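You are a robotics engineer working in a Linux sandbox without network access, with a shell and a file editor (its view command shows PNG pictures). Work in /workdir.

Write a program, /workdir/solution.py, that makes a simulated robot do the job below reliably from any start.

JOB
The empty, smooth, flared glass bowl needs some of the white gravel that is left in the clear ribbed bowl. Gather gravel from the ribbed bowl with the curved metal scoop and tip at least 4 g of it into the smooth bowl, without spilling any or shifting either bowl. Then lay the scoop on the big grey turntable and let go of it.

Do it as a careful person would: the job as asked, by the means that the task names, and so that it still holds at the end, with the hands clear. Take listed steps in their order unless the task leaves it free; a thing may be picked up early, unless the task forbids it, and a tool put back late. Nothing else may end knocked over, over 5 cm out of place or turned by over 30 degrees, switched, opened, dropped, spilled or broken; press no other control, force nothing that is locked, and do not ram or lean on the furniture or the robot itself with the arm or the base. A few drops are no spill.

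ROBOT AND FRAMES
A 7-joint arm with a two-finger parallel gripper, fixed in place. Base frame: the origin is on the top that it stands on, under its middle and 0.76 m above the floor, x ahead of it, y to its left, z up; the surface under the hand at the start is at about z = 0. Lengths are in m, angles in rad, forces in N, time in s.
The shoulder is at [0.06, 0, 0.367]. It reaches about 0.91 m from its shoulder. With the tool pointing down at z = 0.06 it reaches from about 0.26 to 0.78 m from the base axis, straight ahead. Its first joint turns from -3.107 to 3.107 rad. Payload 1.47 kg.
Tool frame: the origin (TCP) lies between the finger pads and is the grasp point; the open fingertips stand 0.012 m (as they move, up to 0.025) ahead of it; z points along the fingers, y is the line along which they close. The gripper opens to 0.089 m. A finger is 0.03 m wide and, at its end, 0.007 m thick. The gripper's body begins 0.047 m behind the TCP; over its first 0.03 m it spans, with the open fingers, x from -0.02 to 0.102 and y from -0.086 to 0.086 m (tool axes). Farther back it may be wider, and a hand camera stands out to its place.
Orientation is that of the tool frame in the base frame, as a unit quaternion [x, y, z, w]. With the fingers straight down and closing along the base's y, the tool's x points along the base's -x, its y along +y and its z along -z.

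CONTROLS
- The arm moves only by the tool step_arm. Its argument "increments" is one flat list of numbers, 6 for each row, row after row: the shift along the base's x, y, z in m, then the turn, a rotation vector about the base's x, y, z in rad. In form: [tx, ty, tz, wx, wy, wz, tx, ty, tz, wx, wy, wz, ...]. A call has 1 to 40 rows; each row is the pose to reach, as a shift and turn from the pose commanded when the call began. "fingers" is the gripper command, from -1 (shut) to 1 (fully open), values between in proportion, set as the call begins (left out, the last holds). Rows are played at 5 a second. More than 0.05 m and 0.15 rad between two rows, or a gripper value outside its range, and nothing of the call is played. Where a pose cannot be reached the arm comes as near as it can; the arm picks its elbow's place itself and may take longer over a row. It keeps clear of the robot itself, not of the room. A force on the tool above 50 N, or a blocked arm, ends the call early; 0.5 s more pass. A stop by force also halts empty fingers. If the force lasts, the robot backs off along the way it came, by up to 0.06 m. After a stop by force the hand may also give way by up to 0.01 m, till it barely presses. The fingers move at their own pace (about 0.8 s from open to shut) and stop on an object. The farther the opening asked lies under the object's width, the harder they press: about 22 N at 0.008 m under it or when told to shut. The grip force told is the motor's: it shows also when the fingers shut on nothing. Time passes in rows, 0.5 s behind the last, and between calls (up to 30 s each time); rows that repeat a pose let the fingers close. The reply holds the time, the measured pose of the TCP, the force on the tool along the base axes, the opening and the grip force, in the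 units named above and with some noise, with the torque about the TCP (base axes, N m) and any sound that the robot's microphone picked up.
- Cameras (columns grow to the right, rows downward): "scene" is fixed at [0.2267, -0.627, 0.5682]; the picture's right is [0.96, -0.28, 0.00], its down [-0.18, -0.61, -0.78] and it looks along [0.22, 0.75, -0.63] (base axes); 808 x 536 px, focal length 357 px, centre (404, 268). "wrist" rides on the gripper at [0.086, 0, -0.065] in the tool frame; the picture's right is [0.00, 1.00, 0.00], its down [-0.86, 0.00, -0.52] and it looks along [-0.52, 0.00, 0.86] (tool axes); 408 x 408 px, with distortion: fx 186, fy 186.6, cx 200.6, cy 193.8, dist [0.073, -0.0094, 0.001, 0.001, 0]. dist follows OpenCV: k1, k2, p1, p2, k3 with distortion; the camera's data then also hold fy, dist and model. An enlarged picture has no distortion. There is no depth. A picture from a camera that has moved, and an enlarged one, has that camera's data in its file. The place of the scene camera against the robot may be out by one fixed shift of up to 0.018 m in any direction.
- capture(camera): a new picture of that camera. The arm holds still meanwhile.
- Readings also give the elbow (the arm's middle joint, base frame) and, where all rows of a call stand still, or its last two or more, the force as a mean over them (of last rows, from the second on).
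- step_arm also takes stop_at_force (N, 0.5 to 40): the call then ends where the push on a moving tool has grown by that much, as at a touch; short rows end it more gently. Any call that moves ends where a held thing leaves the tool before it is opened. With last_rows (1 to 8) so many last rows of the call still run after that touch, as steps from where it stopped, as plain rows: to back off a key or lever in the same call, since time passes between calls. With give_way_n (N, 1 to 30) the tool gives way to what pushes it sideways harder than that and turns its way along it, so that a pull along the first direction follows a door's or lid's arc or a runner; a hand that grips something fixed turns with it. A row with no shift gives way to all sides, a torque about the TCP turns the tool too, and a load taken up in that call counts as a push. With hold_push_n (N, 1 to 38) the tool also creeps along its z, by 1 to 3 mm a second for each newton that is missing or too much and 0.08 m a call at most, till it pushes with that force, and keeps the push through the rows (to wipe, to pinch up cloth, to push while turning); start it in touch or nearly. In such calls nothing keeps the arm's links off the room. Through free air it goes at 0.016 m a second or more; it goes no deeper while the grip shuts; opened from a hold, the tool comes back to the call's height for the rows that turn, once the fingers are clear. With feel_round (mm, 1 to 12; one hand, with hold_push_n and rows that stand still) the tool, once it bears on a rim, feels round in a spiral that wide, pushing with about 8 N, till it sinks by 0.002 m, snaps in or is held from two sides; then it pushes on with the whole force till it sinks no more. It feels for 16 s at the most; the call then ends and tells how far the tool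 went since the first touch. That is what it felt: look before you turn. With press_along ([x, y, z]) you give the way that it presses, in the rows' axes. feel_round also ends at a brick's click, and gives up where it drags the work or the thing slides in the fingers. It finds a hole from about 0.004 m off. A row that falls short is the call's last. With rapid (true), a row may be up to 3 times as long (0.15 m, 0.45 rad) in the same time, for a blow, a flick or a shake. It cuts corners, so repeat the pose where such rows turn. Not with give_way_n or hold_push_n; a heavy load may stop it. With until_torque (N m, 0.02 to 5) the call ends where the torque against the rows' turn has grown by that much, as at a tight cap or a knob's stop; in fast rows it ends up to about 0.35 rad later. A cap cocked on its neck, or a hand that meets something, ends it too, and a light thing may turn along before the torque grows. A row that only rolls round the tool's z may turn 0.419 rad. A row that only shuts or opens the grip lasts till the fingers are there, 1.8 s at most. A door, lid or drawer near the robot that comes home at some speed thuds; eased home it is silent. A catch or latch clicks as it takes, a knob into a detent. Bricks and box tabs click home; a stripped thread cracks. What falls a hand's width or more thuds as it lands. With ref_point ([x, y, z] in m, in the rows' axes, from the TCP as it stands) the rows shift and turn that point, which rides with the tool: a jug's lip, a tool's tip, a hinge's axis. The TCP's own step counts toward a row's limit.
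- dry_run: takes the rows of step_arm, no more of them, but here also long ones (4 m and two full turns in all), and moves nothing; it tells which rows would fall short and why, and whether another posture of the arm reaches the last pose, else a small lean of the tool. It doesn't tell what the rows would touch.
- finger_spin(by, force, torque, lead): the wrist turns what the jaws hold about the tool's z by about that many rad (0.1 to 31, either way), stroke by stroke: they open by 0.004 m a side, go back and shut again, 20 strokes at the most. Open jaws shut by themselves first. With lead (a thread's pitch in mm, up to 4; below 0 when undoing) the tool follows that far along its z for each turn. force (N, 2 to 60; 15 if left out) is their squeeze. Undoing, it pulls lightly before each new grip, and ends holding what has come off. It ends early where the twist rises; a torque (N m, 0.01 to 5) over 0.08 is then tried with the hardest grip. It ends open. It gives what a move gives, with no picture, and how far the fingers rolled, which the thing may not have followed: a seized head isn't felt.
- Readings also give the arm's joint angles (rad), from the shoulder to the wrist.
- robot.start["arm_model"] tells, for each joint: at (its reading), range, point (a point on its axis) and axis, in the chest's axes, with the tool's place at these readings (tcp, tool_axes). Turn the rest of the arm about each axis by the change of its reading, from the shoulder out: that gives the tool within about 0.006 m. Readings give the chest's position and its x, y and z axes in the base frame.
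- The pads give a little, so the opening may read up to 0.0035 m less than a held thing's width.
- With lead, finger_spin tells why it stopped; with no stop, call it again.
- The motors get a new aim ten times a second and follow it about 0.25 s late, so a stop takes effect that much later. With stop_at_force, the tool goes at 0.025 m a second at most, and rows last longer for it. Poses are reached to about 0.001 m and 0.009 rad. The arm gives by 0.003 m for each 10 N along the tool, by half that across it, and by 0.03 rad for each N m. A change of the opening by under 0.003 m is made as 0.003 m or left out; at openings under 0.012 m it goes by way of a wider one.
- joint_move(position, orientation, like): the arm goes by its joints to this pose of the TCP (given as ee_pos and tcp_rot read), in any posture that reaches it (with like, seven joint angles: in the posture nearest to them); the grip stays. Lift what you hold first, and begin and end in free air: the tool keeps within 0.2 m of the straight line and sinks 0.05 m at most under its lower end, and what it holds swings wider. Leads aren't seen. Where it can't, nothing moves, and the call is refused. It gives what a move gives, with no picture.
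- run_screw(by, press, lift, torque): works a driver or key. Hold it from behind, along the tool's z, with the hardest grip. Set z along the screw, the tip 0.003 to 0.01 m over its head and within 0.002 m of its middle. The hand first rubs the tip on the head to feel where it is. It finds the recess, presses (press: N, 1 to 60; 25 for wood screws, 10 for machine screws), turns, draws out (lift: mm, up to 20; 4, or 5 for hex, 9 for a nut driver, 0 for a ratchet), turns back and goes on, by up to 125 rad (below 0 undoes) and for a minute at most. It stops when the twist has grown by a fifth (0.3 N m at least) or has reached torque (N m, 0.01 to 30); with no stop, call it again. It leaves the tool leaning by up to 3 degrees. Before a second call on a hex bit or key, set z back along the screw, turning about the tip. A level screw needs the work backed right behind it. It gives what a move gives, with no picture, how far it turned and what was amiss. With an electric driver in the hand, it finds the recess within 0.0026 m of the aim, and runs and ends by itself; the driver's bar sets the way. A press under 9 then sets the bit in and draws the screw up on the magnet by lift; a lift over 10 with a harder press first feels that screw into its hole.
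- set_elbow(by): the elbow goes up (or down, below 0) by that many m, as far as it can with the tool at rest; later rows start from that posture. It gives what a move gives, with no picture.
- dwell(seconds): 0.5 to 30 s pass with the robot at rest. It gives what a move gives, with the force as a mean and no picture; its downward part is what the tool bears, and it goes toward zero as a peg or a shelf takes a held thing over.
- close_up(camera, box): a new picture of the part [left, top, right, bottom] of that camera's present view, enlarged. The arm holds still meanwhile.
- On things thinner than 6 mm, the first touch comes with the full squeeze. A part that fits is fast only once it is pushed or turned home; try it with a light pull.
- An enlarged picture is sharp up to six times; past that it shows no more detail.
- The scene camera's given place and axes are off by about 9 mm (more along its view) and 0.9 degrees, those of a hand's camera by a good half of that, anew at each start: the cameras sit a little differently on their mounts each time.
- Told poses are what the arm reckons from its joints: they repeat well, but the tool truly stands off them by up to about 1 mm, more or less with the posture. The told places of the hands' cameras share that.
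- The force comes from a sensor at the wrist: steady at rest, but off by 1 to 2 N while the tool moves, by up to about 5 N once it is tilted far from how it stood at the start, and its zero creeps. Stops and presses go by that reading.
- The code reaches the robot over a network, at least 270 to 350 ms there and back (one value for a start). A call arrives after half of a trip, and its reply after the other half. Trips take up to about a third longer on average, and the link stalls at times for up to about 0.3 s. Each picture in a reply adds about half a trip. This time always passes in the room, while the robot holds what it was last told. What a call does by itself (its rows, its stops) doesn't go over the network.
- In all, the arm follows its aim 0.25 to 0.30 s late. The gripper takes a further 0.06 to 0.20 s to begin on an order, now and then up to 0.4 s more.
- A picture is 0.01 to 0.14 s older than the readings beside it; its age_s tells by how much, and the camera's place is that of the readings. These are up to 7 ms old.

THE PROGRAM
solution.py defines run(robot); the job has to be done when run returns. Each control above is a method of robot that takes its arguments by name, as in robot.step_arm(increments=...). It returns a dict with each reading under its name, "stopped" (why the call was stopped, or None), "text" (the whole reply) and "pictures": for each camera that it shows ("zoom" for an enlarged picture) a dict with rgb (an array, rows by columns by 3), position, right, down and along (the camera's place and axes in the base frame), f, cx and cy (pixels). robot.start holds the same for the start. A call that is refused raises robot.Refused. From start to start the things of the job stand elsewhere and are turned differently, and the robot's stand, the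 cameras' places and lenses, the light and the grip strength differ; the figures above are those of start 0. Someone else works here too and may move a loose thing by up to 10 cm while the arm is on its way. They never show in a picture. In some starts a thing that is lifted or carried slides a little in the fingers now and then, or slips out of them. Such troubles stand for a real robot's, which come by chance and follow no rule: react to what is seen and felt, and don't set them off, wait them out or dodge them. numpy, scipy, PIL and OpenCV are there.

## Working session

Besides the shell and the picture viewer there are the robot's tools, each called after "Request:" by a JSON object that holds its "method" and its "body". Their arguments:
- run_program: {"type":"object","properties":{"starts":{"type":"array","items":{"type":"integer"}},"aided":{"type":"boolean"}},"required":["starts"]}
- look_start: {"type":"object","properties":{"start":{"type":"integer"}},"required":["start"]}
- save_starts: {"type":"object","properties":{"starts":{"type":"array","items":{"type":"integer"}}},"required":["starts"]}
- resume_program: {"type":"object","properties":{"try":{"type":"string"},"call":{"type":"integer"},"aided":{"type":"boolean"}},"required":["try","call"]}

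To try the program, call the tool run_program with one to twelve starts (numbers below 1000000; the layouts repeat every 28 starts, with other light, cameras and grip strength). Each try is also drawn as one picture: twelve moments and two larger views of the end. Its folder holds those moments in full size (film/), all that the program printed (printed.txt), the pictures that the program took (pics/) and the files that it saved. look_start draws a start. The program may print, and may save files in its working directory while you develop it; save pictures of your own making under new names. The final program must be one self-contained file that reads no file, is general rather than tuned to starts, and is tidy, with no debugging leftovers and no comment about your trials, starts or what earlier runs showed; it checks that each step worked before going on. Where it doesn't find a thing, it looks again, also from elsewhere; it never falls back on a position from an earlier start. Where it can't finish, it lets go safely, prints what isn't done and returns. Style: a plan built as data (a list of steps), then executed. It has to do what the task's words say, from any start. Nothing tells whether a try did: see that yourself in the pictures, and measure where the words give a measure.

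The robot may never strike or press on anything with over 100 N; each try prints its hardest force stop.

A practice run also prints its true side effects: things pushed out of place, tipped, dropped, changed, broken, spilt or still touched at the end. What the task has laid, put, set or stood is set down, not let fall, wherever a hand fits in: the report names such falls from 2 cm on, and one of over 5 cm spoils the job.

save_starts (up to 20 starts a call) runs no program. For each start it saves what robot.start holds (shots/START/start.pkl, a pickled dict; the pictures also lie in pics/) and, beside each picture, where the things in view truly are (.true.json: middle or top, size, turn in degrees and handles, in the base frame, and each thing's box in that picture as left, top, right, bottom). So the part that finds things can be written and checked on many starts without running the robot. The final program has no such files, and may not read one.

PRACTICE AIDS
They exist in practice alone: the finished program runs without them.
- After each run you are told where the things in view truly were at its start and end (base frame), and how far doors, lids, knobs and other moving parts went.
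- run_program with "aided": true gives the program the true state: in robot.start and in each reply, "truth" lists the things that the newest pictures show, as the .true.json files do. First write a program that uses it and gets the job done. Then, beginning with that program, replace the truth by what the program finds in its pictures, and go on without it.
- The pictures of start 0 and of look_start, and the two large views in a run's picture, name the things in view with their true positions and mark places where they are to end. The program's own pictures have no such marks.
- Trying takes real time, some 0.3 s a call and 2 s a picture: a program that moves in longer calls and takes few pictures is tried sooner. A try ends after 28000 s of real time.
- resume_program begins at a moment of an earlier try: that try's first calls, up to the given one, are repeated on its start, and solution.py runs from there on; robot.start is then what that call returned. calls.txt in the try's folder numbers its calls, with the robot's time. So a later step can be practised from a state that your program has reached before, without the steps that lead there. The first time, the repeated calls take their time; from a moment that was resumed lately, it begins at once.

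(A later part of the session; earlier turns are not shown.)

```bash
cd /workdir; wc -l dev/*.py solution.py; cat dev/build.sh; cat dev/t_sim.py; cat runs/048_start437/printed.txt | head -60
```

```text
    41 dev/base.py
    10 dev/data.py
    22 dev/dbg.py
    23 dev/drv.py
     5 dev/dry.py
    28 dev/e1.py
    16 dev/e10.py
    32 dev/e2.py
    17 dev/e3.py
    26 dev/e4.py
    29 dev/e5.py
    51 dev/e6.py
    13 dev/e7.py
    43 dev/e8.py
    25 dev/e9.py
    41 dev/eyes_truth.py
     6 dev/fake.py
    31 dev/fit_scoop.py
    24 dev/kin.py
    19 dev/lib.py
    11 dev/loads.py
    12 dev/mont.py
     1 dev/only_survey.py
    22 dev/ortho.py
   152 dev/p1_geom.py
   249 dev/p2_old.py
   361 dev/p2_vision.py
   251 dev/p3_plan.py
   170 dev/p4_legs.py
   510 dev/p5_job.py
   313 dev/p5_old.py
    72 dev/rec.py
  1365 dev/solution_018.py
  1487 dev/solution_038.py
  1496 dev/solution_043.py
     2 dev/sub.py
     9 dev/t_blade.py
    11 dev/t_cal.py
    18 dev/t_cam.py
    28 dev/t_clear.py
    21 dev/t_col.py
    17 dev/t_far.py
    34 dev/t_find.py
    11 dev/t_grip.py
    13 dev/t_kin.py
    20 dev/t_legs.py
    17 dev/t_loc.py
    16 dev/t_loc2.py
    20 dev/t_marg.py
    17 dev/t_onturn.py
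    19 dev/t_peb.py
    26 dev/t_peb2.py
    17 dev/t_pres.py
    20 dev/t_pres2.py
    28 dev/t_pres3.py
    22 dev/t_reach.py
    17 dev/t_reach2.py
    12 dev/t_roll.py
    45 dev/t_sim.py
    12 dev/t_slide.py
    31 dev/t_stroke.py
    18 dev/t_turn.py
    15 dev/x_back.py
    41 dev/x_drop.py
    46 dev/x_grip.py
    55 dev/x_slide.py
  1516 solution.py
  9168 total
#!/bin/bash
cd /workdir/dev; cat p1_geom.py p3_plan.py p4_legs.py p2_vision.py p5_job.py "$@" > ../solution.py; python3 -m py_compile ../solution.py && wc -l ../solution.py
# offline kinematic run of the plan with true places
import sys,time; sys.path.insert(0,'dev'); from t_pres3 import *
class Fake:
    class Refused(Exception): pass
    def __init__(s,j): s.j=j; s.q=j.arm.joints; s.gap=.0887; s.t=0; s.held=0; s.start=j.arm.reading; s.calls=0; s.worst=9
    def out(s,dt):
        s.t+=dt; s.calls+=1
        if s.j.arm.holding is WORKING_HOLD: s.held+=dt
        T=s.j.kinematics.forward(s.q[None])[0][0]
        return {'joint angles':s.q.tolist(),'ee_pos':T[:3,3].tolist(),'tcp_rot':Rotation.from_matrix(T[:3,:3]).as_quat().tolist(),'finger_gap':s.gap,'stopped':None}
    def step_arm(s,increments,fingers=None,stop_at_force=None):
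        K=s.j.kinematics; T=K.forward(s.q[None])[0][0]; rows=np.reshape(increments,(-1,6)); prev=np.zeros(6); dt=.8
        for r in rows:
            d=np.linalg.norm(r[:3]-prev[:3]); a=(Rotation.from_rotvec(r[3:])*Rotation.from_rotvec(prev[3:]).inv()).magnitude()
            assert d<=.05 and a<=.15,(d,a)
            aim=pose(Rotation.from_rotvec(r[3:]).as_matrix()@T[:3,:3],T[:3,3]+r[:3])
            s.q=K.approach(s.q[None],aim,4)[0]; prev=r; dt+=max(.2,d/.025) if stop_at_force else .2
            s.worst=min(s.worst,K.ease(s.q[None],aim,s.j.room)[0])
        if fingers is not None: s.gap=(fingers+1)/2*OPEN if fingers>-1 else s.closed
        return s.out(dt)
    def joint_move(s,position,orientation,like):
        d=np.abs(np.array(like)-s.q).max(); s.q=np.array(like); return s.out(1.2+1.3*d)
def sim(n,roll=0,verbose=False):
    j=job_for(n)
    if any(v is None for v in j.places.values()): print(n,'missing'); return
    f=Fake(j); j.arm.robot=f; j.sought=set(); j.load=0; j.grams_seen=j.grams_added=0.
    def see(th,leeway=0): f.out(1.5)
    j.see=see; j.eyes.view=lambda: None; j.eyes.watch_blade=lambda v: (j.eyes.slide.__setitem__(4,rad(roll)),True)[1]
    cnt=iter([10,0]); j.eyes.count_load=lambda: (f.out(1),next(cnt))[1]
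    oc=j.arm.close
    def close(h): f.closed=np.mean(h.gaps); oc(h)
    j.arm.close=close
    j.look_at(SURVEY[0][0],*SURVEY[0][1:]); f.t=0
    ob=j.begin; eases=[]
    def begin(routes):
        c=f.calls; r=ob(routes); eases.append('%.2f%s'%(r.ease,'j%d'%(f.calls-c) if f.calls>c else '')); return r
    j.begin=begin; out='%2d r%3d'%(n,roll); t00=time.time()
    for name in('present_scoop','take_scoop','bring_scoop','gather','tip','lay_scoop'):
        t=time.time(); t0=f.t; eases.clear(); f.worst=9
        try: getattr(j,name)()
        except Failed as e: out+=' | %s FAILED %s'%(name,e); break
        if eases: out+=' | %s %s w%.2f %.0fs(+%.0f)'%(name[:4],','.join(eases),f.worst,f.t-t0,time.time()-t)
    print(out,'| held %.0f cpu %.0f'%(f.held,time.time()-t00),flush=True)
if __name__=='__main__':
    for n in map(int,sys.argv[2:]): sim(n,int(sys.argv[1]))
Could not bring the scoop to the ribbed bowl: there is no clear way.
Could not bring the scoop to the ribbed bowl: there is no clear way.
Could not bring the scoop to the ribbed bowl: there is no clear way.
Could not bring the scoop to the ribbed bowl: there is no clear way.
Could not bring the scoop to the ribbed bowl: there is no clear way.
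Not done: only about 0 g of gravel were seen in the smooth bowl.
```

```bash
cd /workdir; cat dev/p1_geom.py dev/p3_plan.py dev/p4_legs.py
```

```text
from contextlib import suppress
from dataclasses import dataclass
from functools import partial
from itertools import product

import cv2
import numpy as np
from scipy.spatial.transform import Rotation

rad = np.radians


class Failed(Exception):
    """A step didn't work."""


class ScoopLost(Failed):
    """The scoop is no longer in the fingers."""


# ---------------------------------------------------------------- the things

@dataclass(frozen=True)
class Thing:
    """A thing's size and looks.

    Its outline has to agree with a picture by sure to be recognised, and by near to be followed to a new place.
    grain bounds how grainy its middle looks.
    """
    name: str
    radius: float
    height: float
    sure: float
    near: float
    grain: tuple = None


RIBBED = Thing("ribbed bowl", 0.107, 0.087, 0.65, 0.72, (0.018, 1.0))
FLARED = Thing("smooth bowl", 0.089, 0.093, 0.8, 0.66)
TURNTABLE = Thing("turntable", 0.118, 0.027, 0.6, 0.6, (0.0, 0.012))
SCOOP = Thing("scoop", 0.11, 0.035, 0.77, 0.69)
THINGS = (RIBBED, TURNTABLE, FLARED, SCOOP)

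PEBBLE_RADIUS = 0.004
PEBBLE_GRAMS = 0.85
WANTED_GRAMS = 4.0

# Scoop frame: x from the handle to the lip, z up, origin under the middle of its length.
SCOOP_LIP = np.array([0.1095, 0.0, 0.0])
HANDLE_HEIGHT = 0.025
# On a flat top the scoop lies rolled to one side or the other.
RESTING_ROLL = rad(9)


# ---------------------------------------------------------------- poses

def turn(axis, angle):
    """Rotation matrices about the x (0), y (1) or z (2) axis."""
    angle = np.asarray(angle, float)
    i, j = (axis + 1) % 3, (axis + 2) % 3
    out = np.zeros(angle.shape + (3, 3))
    out[..., axis, axis] = 1
    out[..., i, i] = out[..., j, j] = np.cos(angle)
    out[..., j, i] = np.sin(angle)
    out[..., i, j] = -np.sin(angle)
    return out


def pose(rotation, position):
    out = np.zeros(np.shape(rotation)[:-2] + (4, 4))
    out[..., :3, :3] = rotation
    out[..., :3, 3] = position
    out[..., 3, 3] = 1
    return out


def carry_points(frame, points):
    """Points given in a frame, in that frame's parent."""
    return points @ np.swapaxes(frame[..., :3, :3], -1, -2) + frame[..., None, :3, 3]


def heading(angle):
    return np.stack([np.cos(angle), np.sin(angle)], -1)


def wrap(angle):
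    return (angle + np.pi) % (2 * np.pi) - np.pi


def leaning_tool(lean):
    """Tool axes with the camera on the +x side and the fingers leaning that way from straight down."""
    return turn(1, -lean) @ np.diag([1.0, -1.0, -1.0])


def key_pose(key):
    """A key is (x, y, z, azimuth, forward tilt, leftward tilt): the pose of the scoop's lip."""
    key = np.asarray(key, float)
    side = np.arctan2(key[..., 5], key[..., 4])
    tilt = np.hypot(key[..., 4], key[..., 5])
    return pose(turn(2, key[..., 3] + side) @ turn(1, tilt) @ turn(2, -side), key[..., :3])


def grip_at(x, z, lean):
    """The tool's pose in the lip's frame when its TCP is at (x, z) of the scoop."""
    return pose(leaning_tool(lean), np.array([x, 0.0, z]) - SCOOP_LIP)


def rolled(angle):
    return pose(turn(0, angle), np.zeros(3))


LIP_FROM_AXIS = pose(np.eye(3), SCOOP_LIP - [0, 0, HANDLE_HEIGHT])


def key_steps(keys, grip, pace):
    """Tool poses along one or many lines of keys. A pace is the longest (shift, turn) of a step; each stretch may have its own."""
    keys = np.asarray(keys, float)
    out = []
    for i, (shift, angle) in enumerate(np.broadcast_to(pace, (keys.shape[-2] - 1, 2))):
        a, b = keys[..., i, :], keys[..., i + 1, :]
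        probe = key_pose(np.linspace(a, b, 9)) @ grip
        length = max(8 * np.linalg.norm(np.diff(probe[..., :3, 3], axis=0), axis=-1).max(),
                     np.linalg.norm((b - a)[..., :3], axis=-1).max())
        swing = 8 * np.linalg.norm(np.diff(probe[..., :3, :3], axis=0), axis=(-2, -1)).max() / np.sqrt(2)
        count = max(1, int(np.ceil(max(length / shift, swing / angle))))
        out += [key_pose(a + (b - a) * k / count) @ grip for k in range(1, count + 1)]
    return out


def pose_key(frame):
    """The key of a pose of the lip."""
    up = frame[:3, 2]
    way, tilt = np.arctan2(up[1], up[0]), np.arccos(np.clip(up[2], -1, 1))
    level = turn(2, way) @ turn(1, -tilt) @ turn(2, -way) @ frame[:3, :3]
    azimuth = np.arctan2(level[1, 0], level[0, 0])
    return np.r_[frame[:3, 3], azimuth, tilt * heading(way - azimuth)]


def rolled_key(key, angle):
    """A key that is rolled about the handle's axis."""
    out = pose_key(key_pose(key) @ np.linalg.inv(LIP_FROM_AXIS) @ rolled(angle) @ LIP_FROM_AXIS)
    return np.r_[out[:3], key[3], out[4:]]


def pose_steps(first, last, shift, angle):
    """Poses on the straight way from the first to the last, no farther apart than shift and angle."""
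    move = last[:3, 3] - first[:3, 3]
    spin = Rotation.from_matrix(last[:3, :3] @ first[:3, :3].T).as_rotvec()
    count = max(1, int(np.ceil(max(np.linalg.norm(move) / shift, np.linalg.norm(spin) / angle))))
    return [pose(Rotation.from_rotvec(share * spin).as_matrix() @ first[:3, :3], first[:3, 3] + share * move)
            for share in np.arange(1, count + 1) / count]


# ---------------------------------------------------------------- the arm and the room

# Balls (x, y, z, radius) in the tool frame that cover the hand, its camera, the last link and the fingers' knuckles.
HAND_BALLS = np.array([
    [0, 0.03, -0.07, 0.026], [0, -0.03, -0.07, 0.026], [0, 0, -0.115, 0.045],
    [-0.043, 0, -0.118, 0.03], [0.092, 0, -0.075, 0.025],
    [0, 0, -0.165, 0.05], [0, 0, -0.24, 0.058], [0, 0.062, -0.05, 0.018], [0, -0.062, -0.05, 0.018]])
CAMERA_BALL = 4
FINGER_BALLS = np.array([[0, 0.035, 0, 0.025], [0, -0.035, 0, 0.025]])
WRIST_RADIUS = 0.058
LINK_RADIUS = 0.065
# The shift and turn between the poses at which a path is checked.
PLANNING = (0.05, 0.16)


def gap_to_segment(points, a, b):
    ab = (b - a)[:, None]
    t = np.clip(((points - a[:, None]) * ab).sum(-1) / (ab * ab).sum(-1), 0, 1)
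    return np.linalg.norm(points - a[:, None] - t[..., None] * ab, axis=-1)


def gap_to_prism(side, above):
    """Distance to an upright solid, from how far a point is beside it and above it."""
    return np.hypot(np.maximum(side, 0), np.maximum(above, 0)) + np.minimum(np.maximum(side, above), 0)


class Room:
    """What the arm has to keep off: its stand, the table, the round things and the clutter behind them."""

    def __init__(self, places, scene_camera):
        self.places = {thing: place for thing, place in places.items() if thing is not SCOOP}
        self.scene_camera = scene_camera
        self.row = None
        if RIBBED in places and TURNTABLE in places:
            along = places[TURNTABLE] - places[RIBBED]
            along = along / np.linalg.norm(along)
            back = np.array([-along[1], along[0]])
            self.row = (places[TURNTABLE], along, back * np.sign(back @ places[TURNTABLE]))

    def stand_gap(self, points):
        x, y, z = np.moveaxis(points, -1, 0)
        plate = gap_to_prism(gap_to_prism(np.abs(x) - 0.14, np.abs(y - 0.045) - 0.17), z - 0.1)
        return np.minimum(plate, np.hypot(x + 0.1, y - 0.17) - 0.035)

    def gap_on_table(self, points):
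        """How far points on the table are from the things, the stand and the bounds of the free strip."""
        xy = points[..., :2]
        origin, along, back = self.row
        behind = (xy - origin) @ back
        gaps = [np.linalg.norm(xy - place, axis=-1) - thing.radius for thing, place in self.places.items()]
        return np.min(gaps + [self.stand_gap(points), 0.42 + behind, -behind, 0.16 - (xy - origin) @ along], axis=0)

    def gap(self, points):
        xy, z = points[..., :2], points[..., 2]
        gaps = [z, self.stand_gap(points), np.linalg.norm(points - self.scene_camera, axis=-1) - 0.06]
        for thing, place in self.places.items():
            gaps.append(gap_to_prism(np.linalg.norm(xy - place, axis=-1) - thing.radius, z - thing.height))
        if self.row is None:
            far = np.linalg.norm(xy, axis=-1)
            gaps += [z - 0.25, gap_to_prism(0.55 - far, z - 0.42), 0.69 - far]
        else:
            origin, along, back = self.row
            past, behind = (xy - origin) @ along, (xy - origin) @ back
            gaps += [gap_to_prism(0.12 - behind, z - 0.13), gap_to_prism(0.16 - behind, z - 0.24),
                     gap_to_prism(0.13 - past, z - 0.05), 0.42 - behind,
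                     gap_to_prism(gap_to_prism(0.1 - behind, 0.2 - past), z - 0.45)]
        return np.min(gaps, axis=0)


class Kinematics:
    """The arm's model, for many postures at once. It follows a path with the least joint motion."""

    def __init__(self, start):
        model = start["arm_model"]
        chest = pose(np.array(start["chest axes"]).T, start["chest position"])
        self.zero = np.array(model["at"])
        self.low, self.high = np.array(model["range"]).T
        self.points = carry_points(chest, np.array(model["point"]))
        self.axes = np.array(model["axis"]) @ chest[:3, :3].T
        self.axes /= np.linalg.norm(self.axes, axis=1, keepdims=True)
        self.cross = np.swapaxes(np.cross(self.axes[:, None], np.eye(3)), 1, 2)
        self.tool = chest @ pose(Rotation.from_matrix(np.array(model["tool_axes"]).T).as_matrix(), model["tcp"])

    def forward(self, joints):
        angle = (joints - self.zero)[..., None, None]
        spins = np.eye(3) + np.sin(angle) * self.cross + (1 - np.cos(angle)) * (self.cross @ self.cross)
        rotation, shift = np.tile(np.eye(3), (len(joints), 1, 1)), np.zeros((len(joints), 3))
        points, axes = [], []
        for i in range(7):
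            points.append(rotation @ self.points[i] + shift)
            axes.append(rotation @ self.axes[i])
            rotation = rotation @ spins[:, i]
            shift = points[-1] - rotation @ self.points[i]
        return pose(rotation, shift) @ self.tool, np.stack(points, 1), np.stack(axes, 1)

    @staticmethod
    def miss(tool, aim):
        spin = aim[..., :3, :3] @ np.swapaxes(tool[:, :3, :3], 1, 2)
        axis = np.stack([spin[:, 2, 1] - spin[:, 1, 2], spin[:, 0, 2] - spin[:, 2, 0], spin[:, 1, 0] - spin[:, 0, 1]], 1)
        size = np.linalg.norm(axis, axis=1, keepdims=True) + 1e-9
        angle = np.arctan2(size, np.trace(spin, axis1=1, axis2=2)[:, None] - 1)
        return np.concatenate([aim[..., :3, 3] - tool[:, :3, 3], 0.3 * angle * axis / size], 1)

    def approach(self, joints, aim, rounds):
        for _ in range(rounds):
            tool, points, axes = self.forward(joints)
            jacobian = np.concatenate([np.cross(axes, tool[:, None, :3, 3] - points), 0.3 * axes], 2)
            square = np.swapaxes(jacobian, 1, 2) @ jacobian + 1e-4 * np.eye(6)
            step = (jacobian @ np.linalg.solve(square, self.miss(tool, aim)[..., None]))[..., 0]
            step /= np.maximum(1, np.abs(step).max(1, keepdims=True) / 0.5)
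            joints = np.clip(joints + step, self.low, self.high)
        return joints

    def ease(self, joints, aim, room):
        """How much room to spare each posture has at the aim: 0 is none, 1 is plenty."""
        tool, points, axes = self.forward(joints)
        shoulder, elbow, wrist = points[:, 1], points[:, 3], points[:, 5]
        ends = np.concatenate([carry_points(tool, HAND_BALLS[:, :3]),
                               np.stack([wrist + 0.03 * axes[:, 5], wrist - 0.03 * axes[:, 5]], 1)], 1)
        radii = np.r_[HAND_BALLS[:, 3], WRIST_RADIUS, WRIST_RADIUS]
        links = np.stack([elbow + t * (wrist - elbow) for t in (0, 0.25, 0.5, 0.75)], 1)
        foot = shoulder - [0, 0, 0.27]
        own = np.minimum(gap_to_segment(ends, foot, shoulder), gap_to_segment(ends, shoulder, elbow))
        forearm = gap_to_segment(ends[:, [CAMERA_BALL]], elbow, wrist)[:, 0]
        return np.min([
            (room.gap(ends) - radii).min(1) / 0.02,
            (room.gap(links).min(1) - LINK_RADIUS) / 0.05,
            ((own - radii).min(1) - 0.085) / 0.04,
            (gap_to_segment(links[:, 2:], foot, shoulder).min(1) - 0.085 - LINK_RADIUS) / 0.04,
            (forearm - 0.085) / 0.03,
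            (np.minimum(joints - self.low, self.high - joints).min(1) - 0.08) / 0.3,
            (joints[:, 3] - 0.6) / 0.35,
            (elbow[:, 2] - 0.33) / 0.08,
            (0.003 - np.linalg.norm(self.miss(tool, aim), axis=1)) / 0.002], axis=0)

    def free_ease(self, joints, room, load):
        """The ease in free air, where the balls that stand for the fingers or their load count too."""
        tool, points, _ = self.forward(joints)
        balls = carry_points(tool, load[:, :3])
        shoulder, elbow, wrist = points[:, 1], points[:, 3], points[:, 5]
        own = np.min([gap_to_segment(balls, a, b) for a, b in
                      ((shoulder - [0, 0, 0.27], shoulder), (shoulder, elbow), (elbow, wrist))], axis=0)
        return np.min([self.ease(joints, tool, room), ((room.gap(balls) - load[:, 3]).min(1) - 0.02) / 0.03,
                       ((own - load[:, 3]).min(1) - 0.09) / 0.04], axis=0)

    def line_ease(self, first, last, room, load):
        """The least ease on straight lines in joint space; a tight end doesn't count against its line."""
        first, last = np.broadcast_arrays(first, last)
        share = np.linspace(0, 1, int(np.abs(last - first).max() / 0.12) + 3)[:, None, None]
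        ease = self.free_ease((first + share * (last - first)).reshape(-1, 7), room, load).reshape(len(share), -1)
        return (ease + np.maximum(0, 0.4 - np.minimum(ease[0], ease[-1]))).min(0)

    def way(self, first, last, room, load):
        """Postures that lead from the first to the last one, straight or by way of a high one."""
        if self.line_ease(first[None], last[None], room, load)[0] > 0.2:
            return [last]
        random = np.random.default_rng(1)
        vias = first + random.uniform(0.2, 0.8, (1500, 1)) * (last - first)
        vias += random.normal(size=(1500, 7)) * random.uniform(0.1, 0.9, (1500, 1))
        vias = vias[self.free_ease(vias, room, load) > 0.7]
        vias = vias[np.argsort(np.linalg.norm(vias - first, axis=1) + np.linalg.norm(vias - last, axis=1))]
        for some in (vias[:40], vias[40:160]):
            if len(some):
                clear = np.minimum(self.line_ease(first, some, room, load), self.line_ease(some, last, room, load))
                if clear.max() > 0.2:
                    return [some[np.argmax(clear > 0.2)], last]
        return None

    def follow(self, joints, aims, room):
        """The last postures, the least ease on the way, and how far the joints went."""
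        ease, travel = np.full(len(joints), np.inf), np.zeros(len(joints))
        for aim in aims:
            moved = self.approach(joints, aim, 2)
            step = np.abs(moved - joints).max(1)
            joints, travel = moved, travel + step
            ease = np.min([ease, self.ease(joints, aim, room), (0.6 - step) / 0.25], axis=0)
        return joints, ease, travel

    def postures(self, aims, room, tries=40):
        """Distinct clear postures at each of the aims, with the index of their aim and their ease."""
        which = np.repeat(np.arange(len(aims)), tries)
        spread = np.random.default_rng(0).uniform(-1, 1, (len(which), 7))
        joints = np.array([0, 0.3, 0, 1.9, 0, 0.5, 0]) + spread * [0.9, 0.6, 1.2, 0.8, 2.8, 1.6, 2.8]
        joints[:, 0] += np.arctan2(aims[which, 1, 3], aims[which, 0, 3])
        joints = self.approach(np.clip(joints, self.low, self.high), aims[which], 25)
        ease = self.ease(joints, aims[which], room)
        keep = distinct(np.flatnonzero(ease > 0), ease, np.c_[which, np.round(joints / 0.7)])
        return joints[keep], which[keep], ease[keep]


def distinct(indices, worth, kinds):
    """The best index of each kind, best first."""
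    indices = indices[np.argsort(-worth[indices], kind="stable")]
    return indices[np.sort(np.unique(kinds[indices], axis=0, return_index=True)[1])]


@dataclass
class Route:
    """A way for the scoop in a grip through some legs: the first and last posture, and the keys of each leg."""
    grip: np.ndarray
    first: np.ndarray
    last: np.ndarray
    key: np.ndarray
    ease: float
    cost: float = 0.0
    legs: tuple = ()

    @property
    def worth(self):
        return min(self.ease, 1.0) - self.cost


def ease_of(routes):
    return routes[0].ease if routes else -1.0


def routes_from(kinematics, room, grip, keys, near, tries=30):
    """Routes that begin at the keys in any clear posture; those far from the posture near cost more."""
    keys = np.array(keys)
    joints, which, ease = kinematics.postures(key_pose(keys) @ grip, room, tries)
    return [Route(grip, q, q, keys[i], e, 0.05 * np.linalg.norm(q - near)) for q, i, e in zip(joints, which, ease)]


def extend_routes(kinematics, room, routes, leg, width=60):
    """Go on from each route by each option of a leg, and keep the best of those that are clear.

    leg(key) lists its options as (cost, keys), all with the same number of keys.
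    """
    options = [(route, *option) for route in routes for option in leg(route.key)]
    if not options:
        return []
    grip = routes[0].grip
    keys = np.array([np.vstack([route.key, line]) for route, _, line in options])
    joints = np.array([route.last for route, *_ in options])
    ease, travel = np.array([route.ease for route, *_ in options]), np.zeros(len(options))
    alive = np.arange(len(options))
    for i in range(keys.shape[1] - 1):
        aims = key_steps(keys[alive, i:i + 2], grip, PLANNING)
        joints[alive], spare, moved = kinematics.follow(joints[alive], aims, room)
        ease[alive] = np.minimum(ease[alive], spare)
        travel[alive] += moved
        alive = alive[ease[alive] > 0]
        if not len(alive):
            return []
    longer = [Route(grip, route.first, joints[i], keys[i, -1], ease[i], route.cost + cost + 0.015 * travel[i],
                    route.legs + (keys[i],))
              for i in alive for route, cost, _ in [options[i]]]
    kinds = np.c_[np.round(keys[alive, -1, 3:] / 0.1), np.round(joints[alive] / 0.7)]
    best = distinct(np.arange(len(longer)), np.array([route.worth for route in longer]), kinds)
    return [longer[i] for i in best[:width]]


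# ---------------------------------------------------------------- the scoop's paths

OPEN = 0.089


@dataclass(frozen=True)
class Hold:
    """A way to take the scoop.

    It has the tool's pose in the lip's frame, how far the hand rolls with the resting scoop, the opening before,
    and the gaps that the fingers shut to.
    """
    grip: np.ndarray
    roll: float = 0.0
    opening: float = OPEN
    gaps: tuple = (0.05, 0.08)


def turning_hold(x, lean, roll, side=0, **options):
    """A hold at x along the scoop; with a roll of 180 the camera is on the handle's side."""
    axis = np.array([x, 0, HANDLE_HEIGHT]) - SCOOP_LIP
    axes = turn(0, rad(side)) @ leaning_tool(rad(lean)) @ turn(2, rad(roll))
    return Hold(pose(axes, axis - (0.009 if side else 0.007 if lean else 0.003) * axes[:, 2]), **options)


# The round handle pivots between flat pads. So the working hold takes the scoop across the back of its blade,
# where it balances, and square to the rim, so that the squeeze doesn't twist it out.
WORKING_GRIP = grip_at(-0.003, 0.03, rad(47))
WORKING_HOLD = Hold(WORKING_GRIP, RESTING_ROLL)
# Holds that only serve to turn the scoop on the table, the best first.
BLADE_HOLDS = [turning_hold(0.01, lean, roll) for lean, roll in ((0, 0), (25, 0), (0, 180), (-25, 180))]
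TURNING_HOLDS = (
    BLADE_HOLDS
    + [turning_hold(-0.085, lean, roll, opening=0.055, gaps=(0.014, 0.025))
       for lean, roll in ((25, 0), (0, 0), (-20, 180), (0, 180), (45, 0), (-40, 180))]
    + [turning_hold(-0.08, 0, roll, side, opening=0.04, gaps=(0.014, 0.025)) for side in (20, -20) for roll in (0, 180)])
SCOOP_BALLS = np.c_[carry_points(np.linalg.inv(WORKING_GRIP), np.array([[x, 0, 0.018] for x in (-0.025, -0.065, -0.11, -0.2)])),
                    [0.04, 0.04, 0.055, 0.025]]
SCOOP_CORNERS = np.array([[0, 0, 0], [-0.02, 0.038, 0], [-0.02, -0.038, 0], [-0.075, 0.038, 0], [-0.075, -0.038, 0],
                          [-0.13, 0.038, 0], [-0.13, -0.038, 0], [-0.175, 0, 0], [-0.22, 0, 0]])
SKIM = 0.006
HOVER = 0.09
CARRY_HEIGHT = 0.16
# How the scoop is carried, as (its lip's height, its tilt). A load slumps back from the raised lip, safe from jolts.
EMPTY = (CARRY_HEIGHT, rad(-4))
LOADED = (0.18, rad(-18))
AZIMUTHS = rad(np.arange(-180, 180, 15))

# Ways of the edge that cuts through the top of the gravel, as (past the bowl's middle, height, tilt).
STEEP_CUT = [(-0.03, 0.078, 66), (-0.03, 0.041, 66), (0.02, 0.037, 60), (0.045, 0.045, 36), (0.055, 0.065, 15)]
SLANT_CUT = [(-0.03, 0.078, 55), (-0.03, 0.041, 55), (0.02, 0.037, 50), (0.045, 0.045, 33), (0.055, 0.065, 14)]
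SIDE_CUT = [(-0.03, 0.078, 70), (-0.025, 0.043, 70), (0.02, 0.04, 64), (0.04, 0.053, 48), (0.05, 0.075, 26)]
# A stroke is (cost, its bearing to the left of the scoop, its cut). Sideways strokes reach farther.
STROKES = [(0, 0, STEEP_CUT), (0.1, 0, SLANT_CUT)] + [(0.006 * abs(side), side, SIDE_CUT) for side in (35, -35, 47, -47)]
# The way of the edge that the gravel runs over, as (tilt, height).
TIPPING = [(0, 0.16), (40, 0.135), (80, 0.105), (125, 0.09)]


def level_key(middle, azimuth, height):
    """The key of a level scoop whose middle is at the given place."""
    return np.r_[middle + SCOOP_LIP[0] * heading(azimuth), height, azimuth, 0, 0]


def scoop_place(key):
    return np.r_[key[:2] - SCOOP_LIP[0] * heading(key[3]), key[3], 0]


def carry_key(lip, azimuth, carriage):
    height, tilt = carriage
    return np.r_[lip, height, azimuth, tilt, 0]


def with_height(key, height):
    return np.r_[key[:2], height, key[3:]]


def clears_base(first, last):
    return np.linalg.norm(np.linspace(first[:2], last[:2]), axis=1).min() > 0.2


def go_over(place, turns, carriage):
    """The leg that takes the scoop straight over a place, turning it by one of the turns."""
    return lambda key: [(0.05 * abs(by), [carry_key(place, key[3] + by, carriage)])
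                        for by in turns if clears_base(key, place)]


def lower_onto(middle, floor, azimuths):
    """The leg that takes the scoop over a place, sets it down level there, and raises the hand."""
    return lambda key: [(0.05 * abs(by), [level_key(middle, key[3] + by, height) for height in (0.135, floor, 0.135)])
                        for by in wrap(azimuths - key[3]) if clears_base(key, middle)]


def edge_key(edge, point, azimuth, tilt, side):
    """The key that puts a point of the blade's edge at a point of the room, with the scoop tilted toward a bearing."""
    attitude = np.r_[azimuth, rad(tilt) * heading(side)]
    return np.r_[point - key_pose(np.r_[0, 0, 0, attitude])[:3, :3] @ edge, attitude]


def stroke_through(bowl, deeper):
    """The leg that draws the scoop through the gravel and lifts it out with its lip raised."""
    def leg(key):
        azimuth, options = key[3], []
        for cost, side, cut in STROKES:
            sine, way = np.sin(rad(side)), azimuth + rad(side)
            edge = np.array([-0.024 * sine ** 2, 0.039 * sine, 0.007 + 0.019 * sine ** 2])
            keys = [edge_key(edge, np.r_[bowl + past * heading(way), height - deeper], azimuth, tilt, rad(side))
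                    for past, height, tilt in cut]
            out = np.r_[bowl + 0.06 * heading(azimuth), 0.115, azimuth, 0, 0]
            options.append((cost, [with_height(keys[0], 0.125), *keys, out, carry_key(out[:2], azimuth, LOADED)]))
        return options
    return leg


def tip_into(bowl):
    """The leg that tips the scoop over a bowl, ahead or to a side, and then lifts it away."""
    def leg(key):
        options = []
        for side in rad([0, 35, -35, 60, -60]):
            edge = np.array([-0.008, 0.033 * np.sin(side), 0.028])
            for drift in rad([0, 45, -45]):
                keys = [edge_key(edge, np.r_[bowl, height], key[3] + drift * (tilt / TIPPING[-1][0]) ** 2, tilt, side)
                        for tilt, height in TIPPING]
                options.append((0.1 * abs(side) + 0.05 * abs(drift), [*keys, with_height(keys[-1], 0.16)]))
        return options
    return leg


def down_and_up(low, high):
    """The leg that lowers the scoop, or the hand that is to take it, and raises it again."""
    return lambda key: [(0, [with_height(key, low), with_height(key, high)])]


def taking_keys(rest):
    """What the working hold needs room for at a scoop's rest: the hand rolled either way, and the lift."""
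    return [rolled_key(rest, RESTING_ROLL), rolled_key(rest, -RESTING_ROLL), with_height(rest, CARRY_HEIGHT)]


def slide_keys(middle, azimuth, floor, shift, by):
    """The scoop's way just over a top, as it shifts and turns about its middle."""
    return np.array([level_key(middle + np.sqrt(share) * shift, azimuth + share * by, floor + SKIM)
                     for share in np.linspace(0, 1, 9) ** 1.5])


def better_rests(kinematics, room, middle, azimuth, floor):
    """Ways as (cost, keys), over the table or to the turntable's middle, that end where the working grip has room."""
    shifts = [np.zeros(2)] + [far * heading(way) for far in (0.04, 0.08, 0.13, 0.19) for way in AZIMUTHS[::2]]
    moves = list(product([room.places[TURNTABLE] - middle] if floor else shifts, rad(np.arange(-180, 181, 20))))
    ways = np.array([slide_keys(middle, azimuth, floor, *move) for move in moves])
    gaps = room.gap_on_table(carry_points(key_pose(ways), SCOOP_CORNERS)).min(2)
    clear = (gaps.min(1) > np.minimum(gaps[:, 0] - 0.003, 0.018)) & (gaps[:, -1] > 0.035)
    free = np.flatnonzero(clear | (floor > 0))
    if not len(free):
        return []
    keys = np.array([[rest, *taking_keys(rest)] for i in free for rest in [with_height(ways[i, -1], floor)]])
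    joints, which, ease = kinematics.postures(key_pose(keys[:, 0]) @ WORKING_GRIP, room, tries=10)
    onward = key_steps(keys, WORKING_GRIP, PLANNING)
    best = np.zeros(len(free))
    np.maximum.at(best, which, np.minimum(ease, kinematics.follow(joints, [aims[which] for aims in onward], room)[1]))
    costs = [(2 * np.linalg.norm(moves[i][0]) + 0.08 * abs(moves[i][1]) + 1 - min(spare, 1), i)
             for i, spare in zip(free, best) if spare > 0.6]
    return [(cost, ways[i]) for cost, i in sorted(costs)[:60]]


def slide_along(ways, floor):
    """The leg that moves the scoop along one of the ways, sets it down and raises the hand."""
    return lambda key: [(cost, [*way, with_height(way[-1], floor), with_height(way[-1], floor + HOVER)])
                        for cost, way in ways]
```

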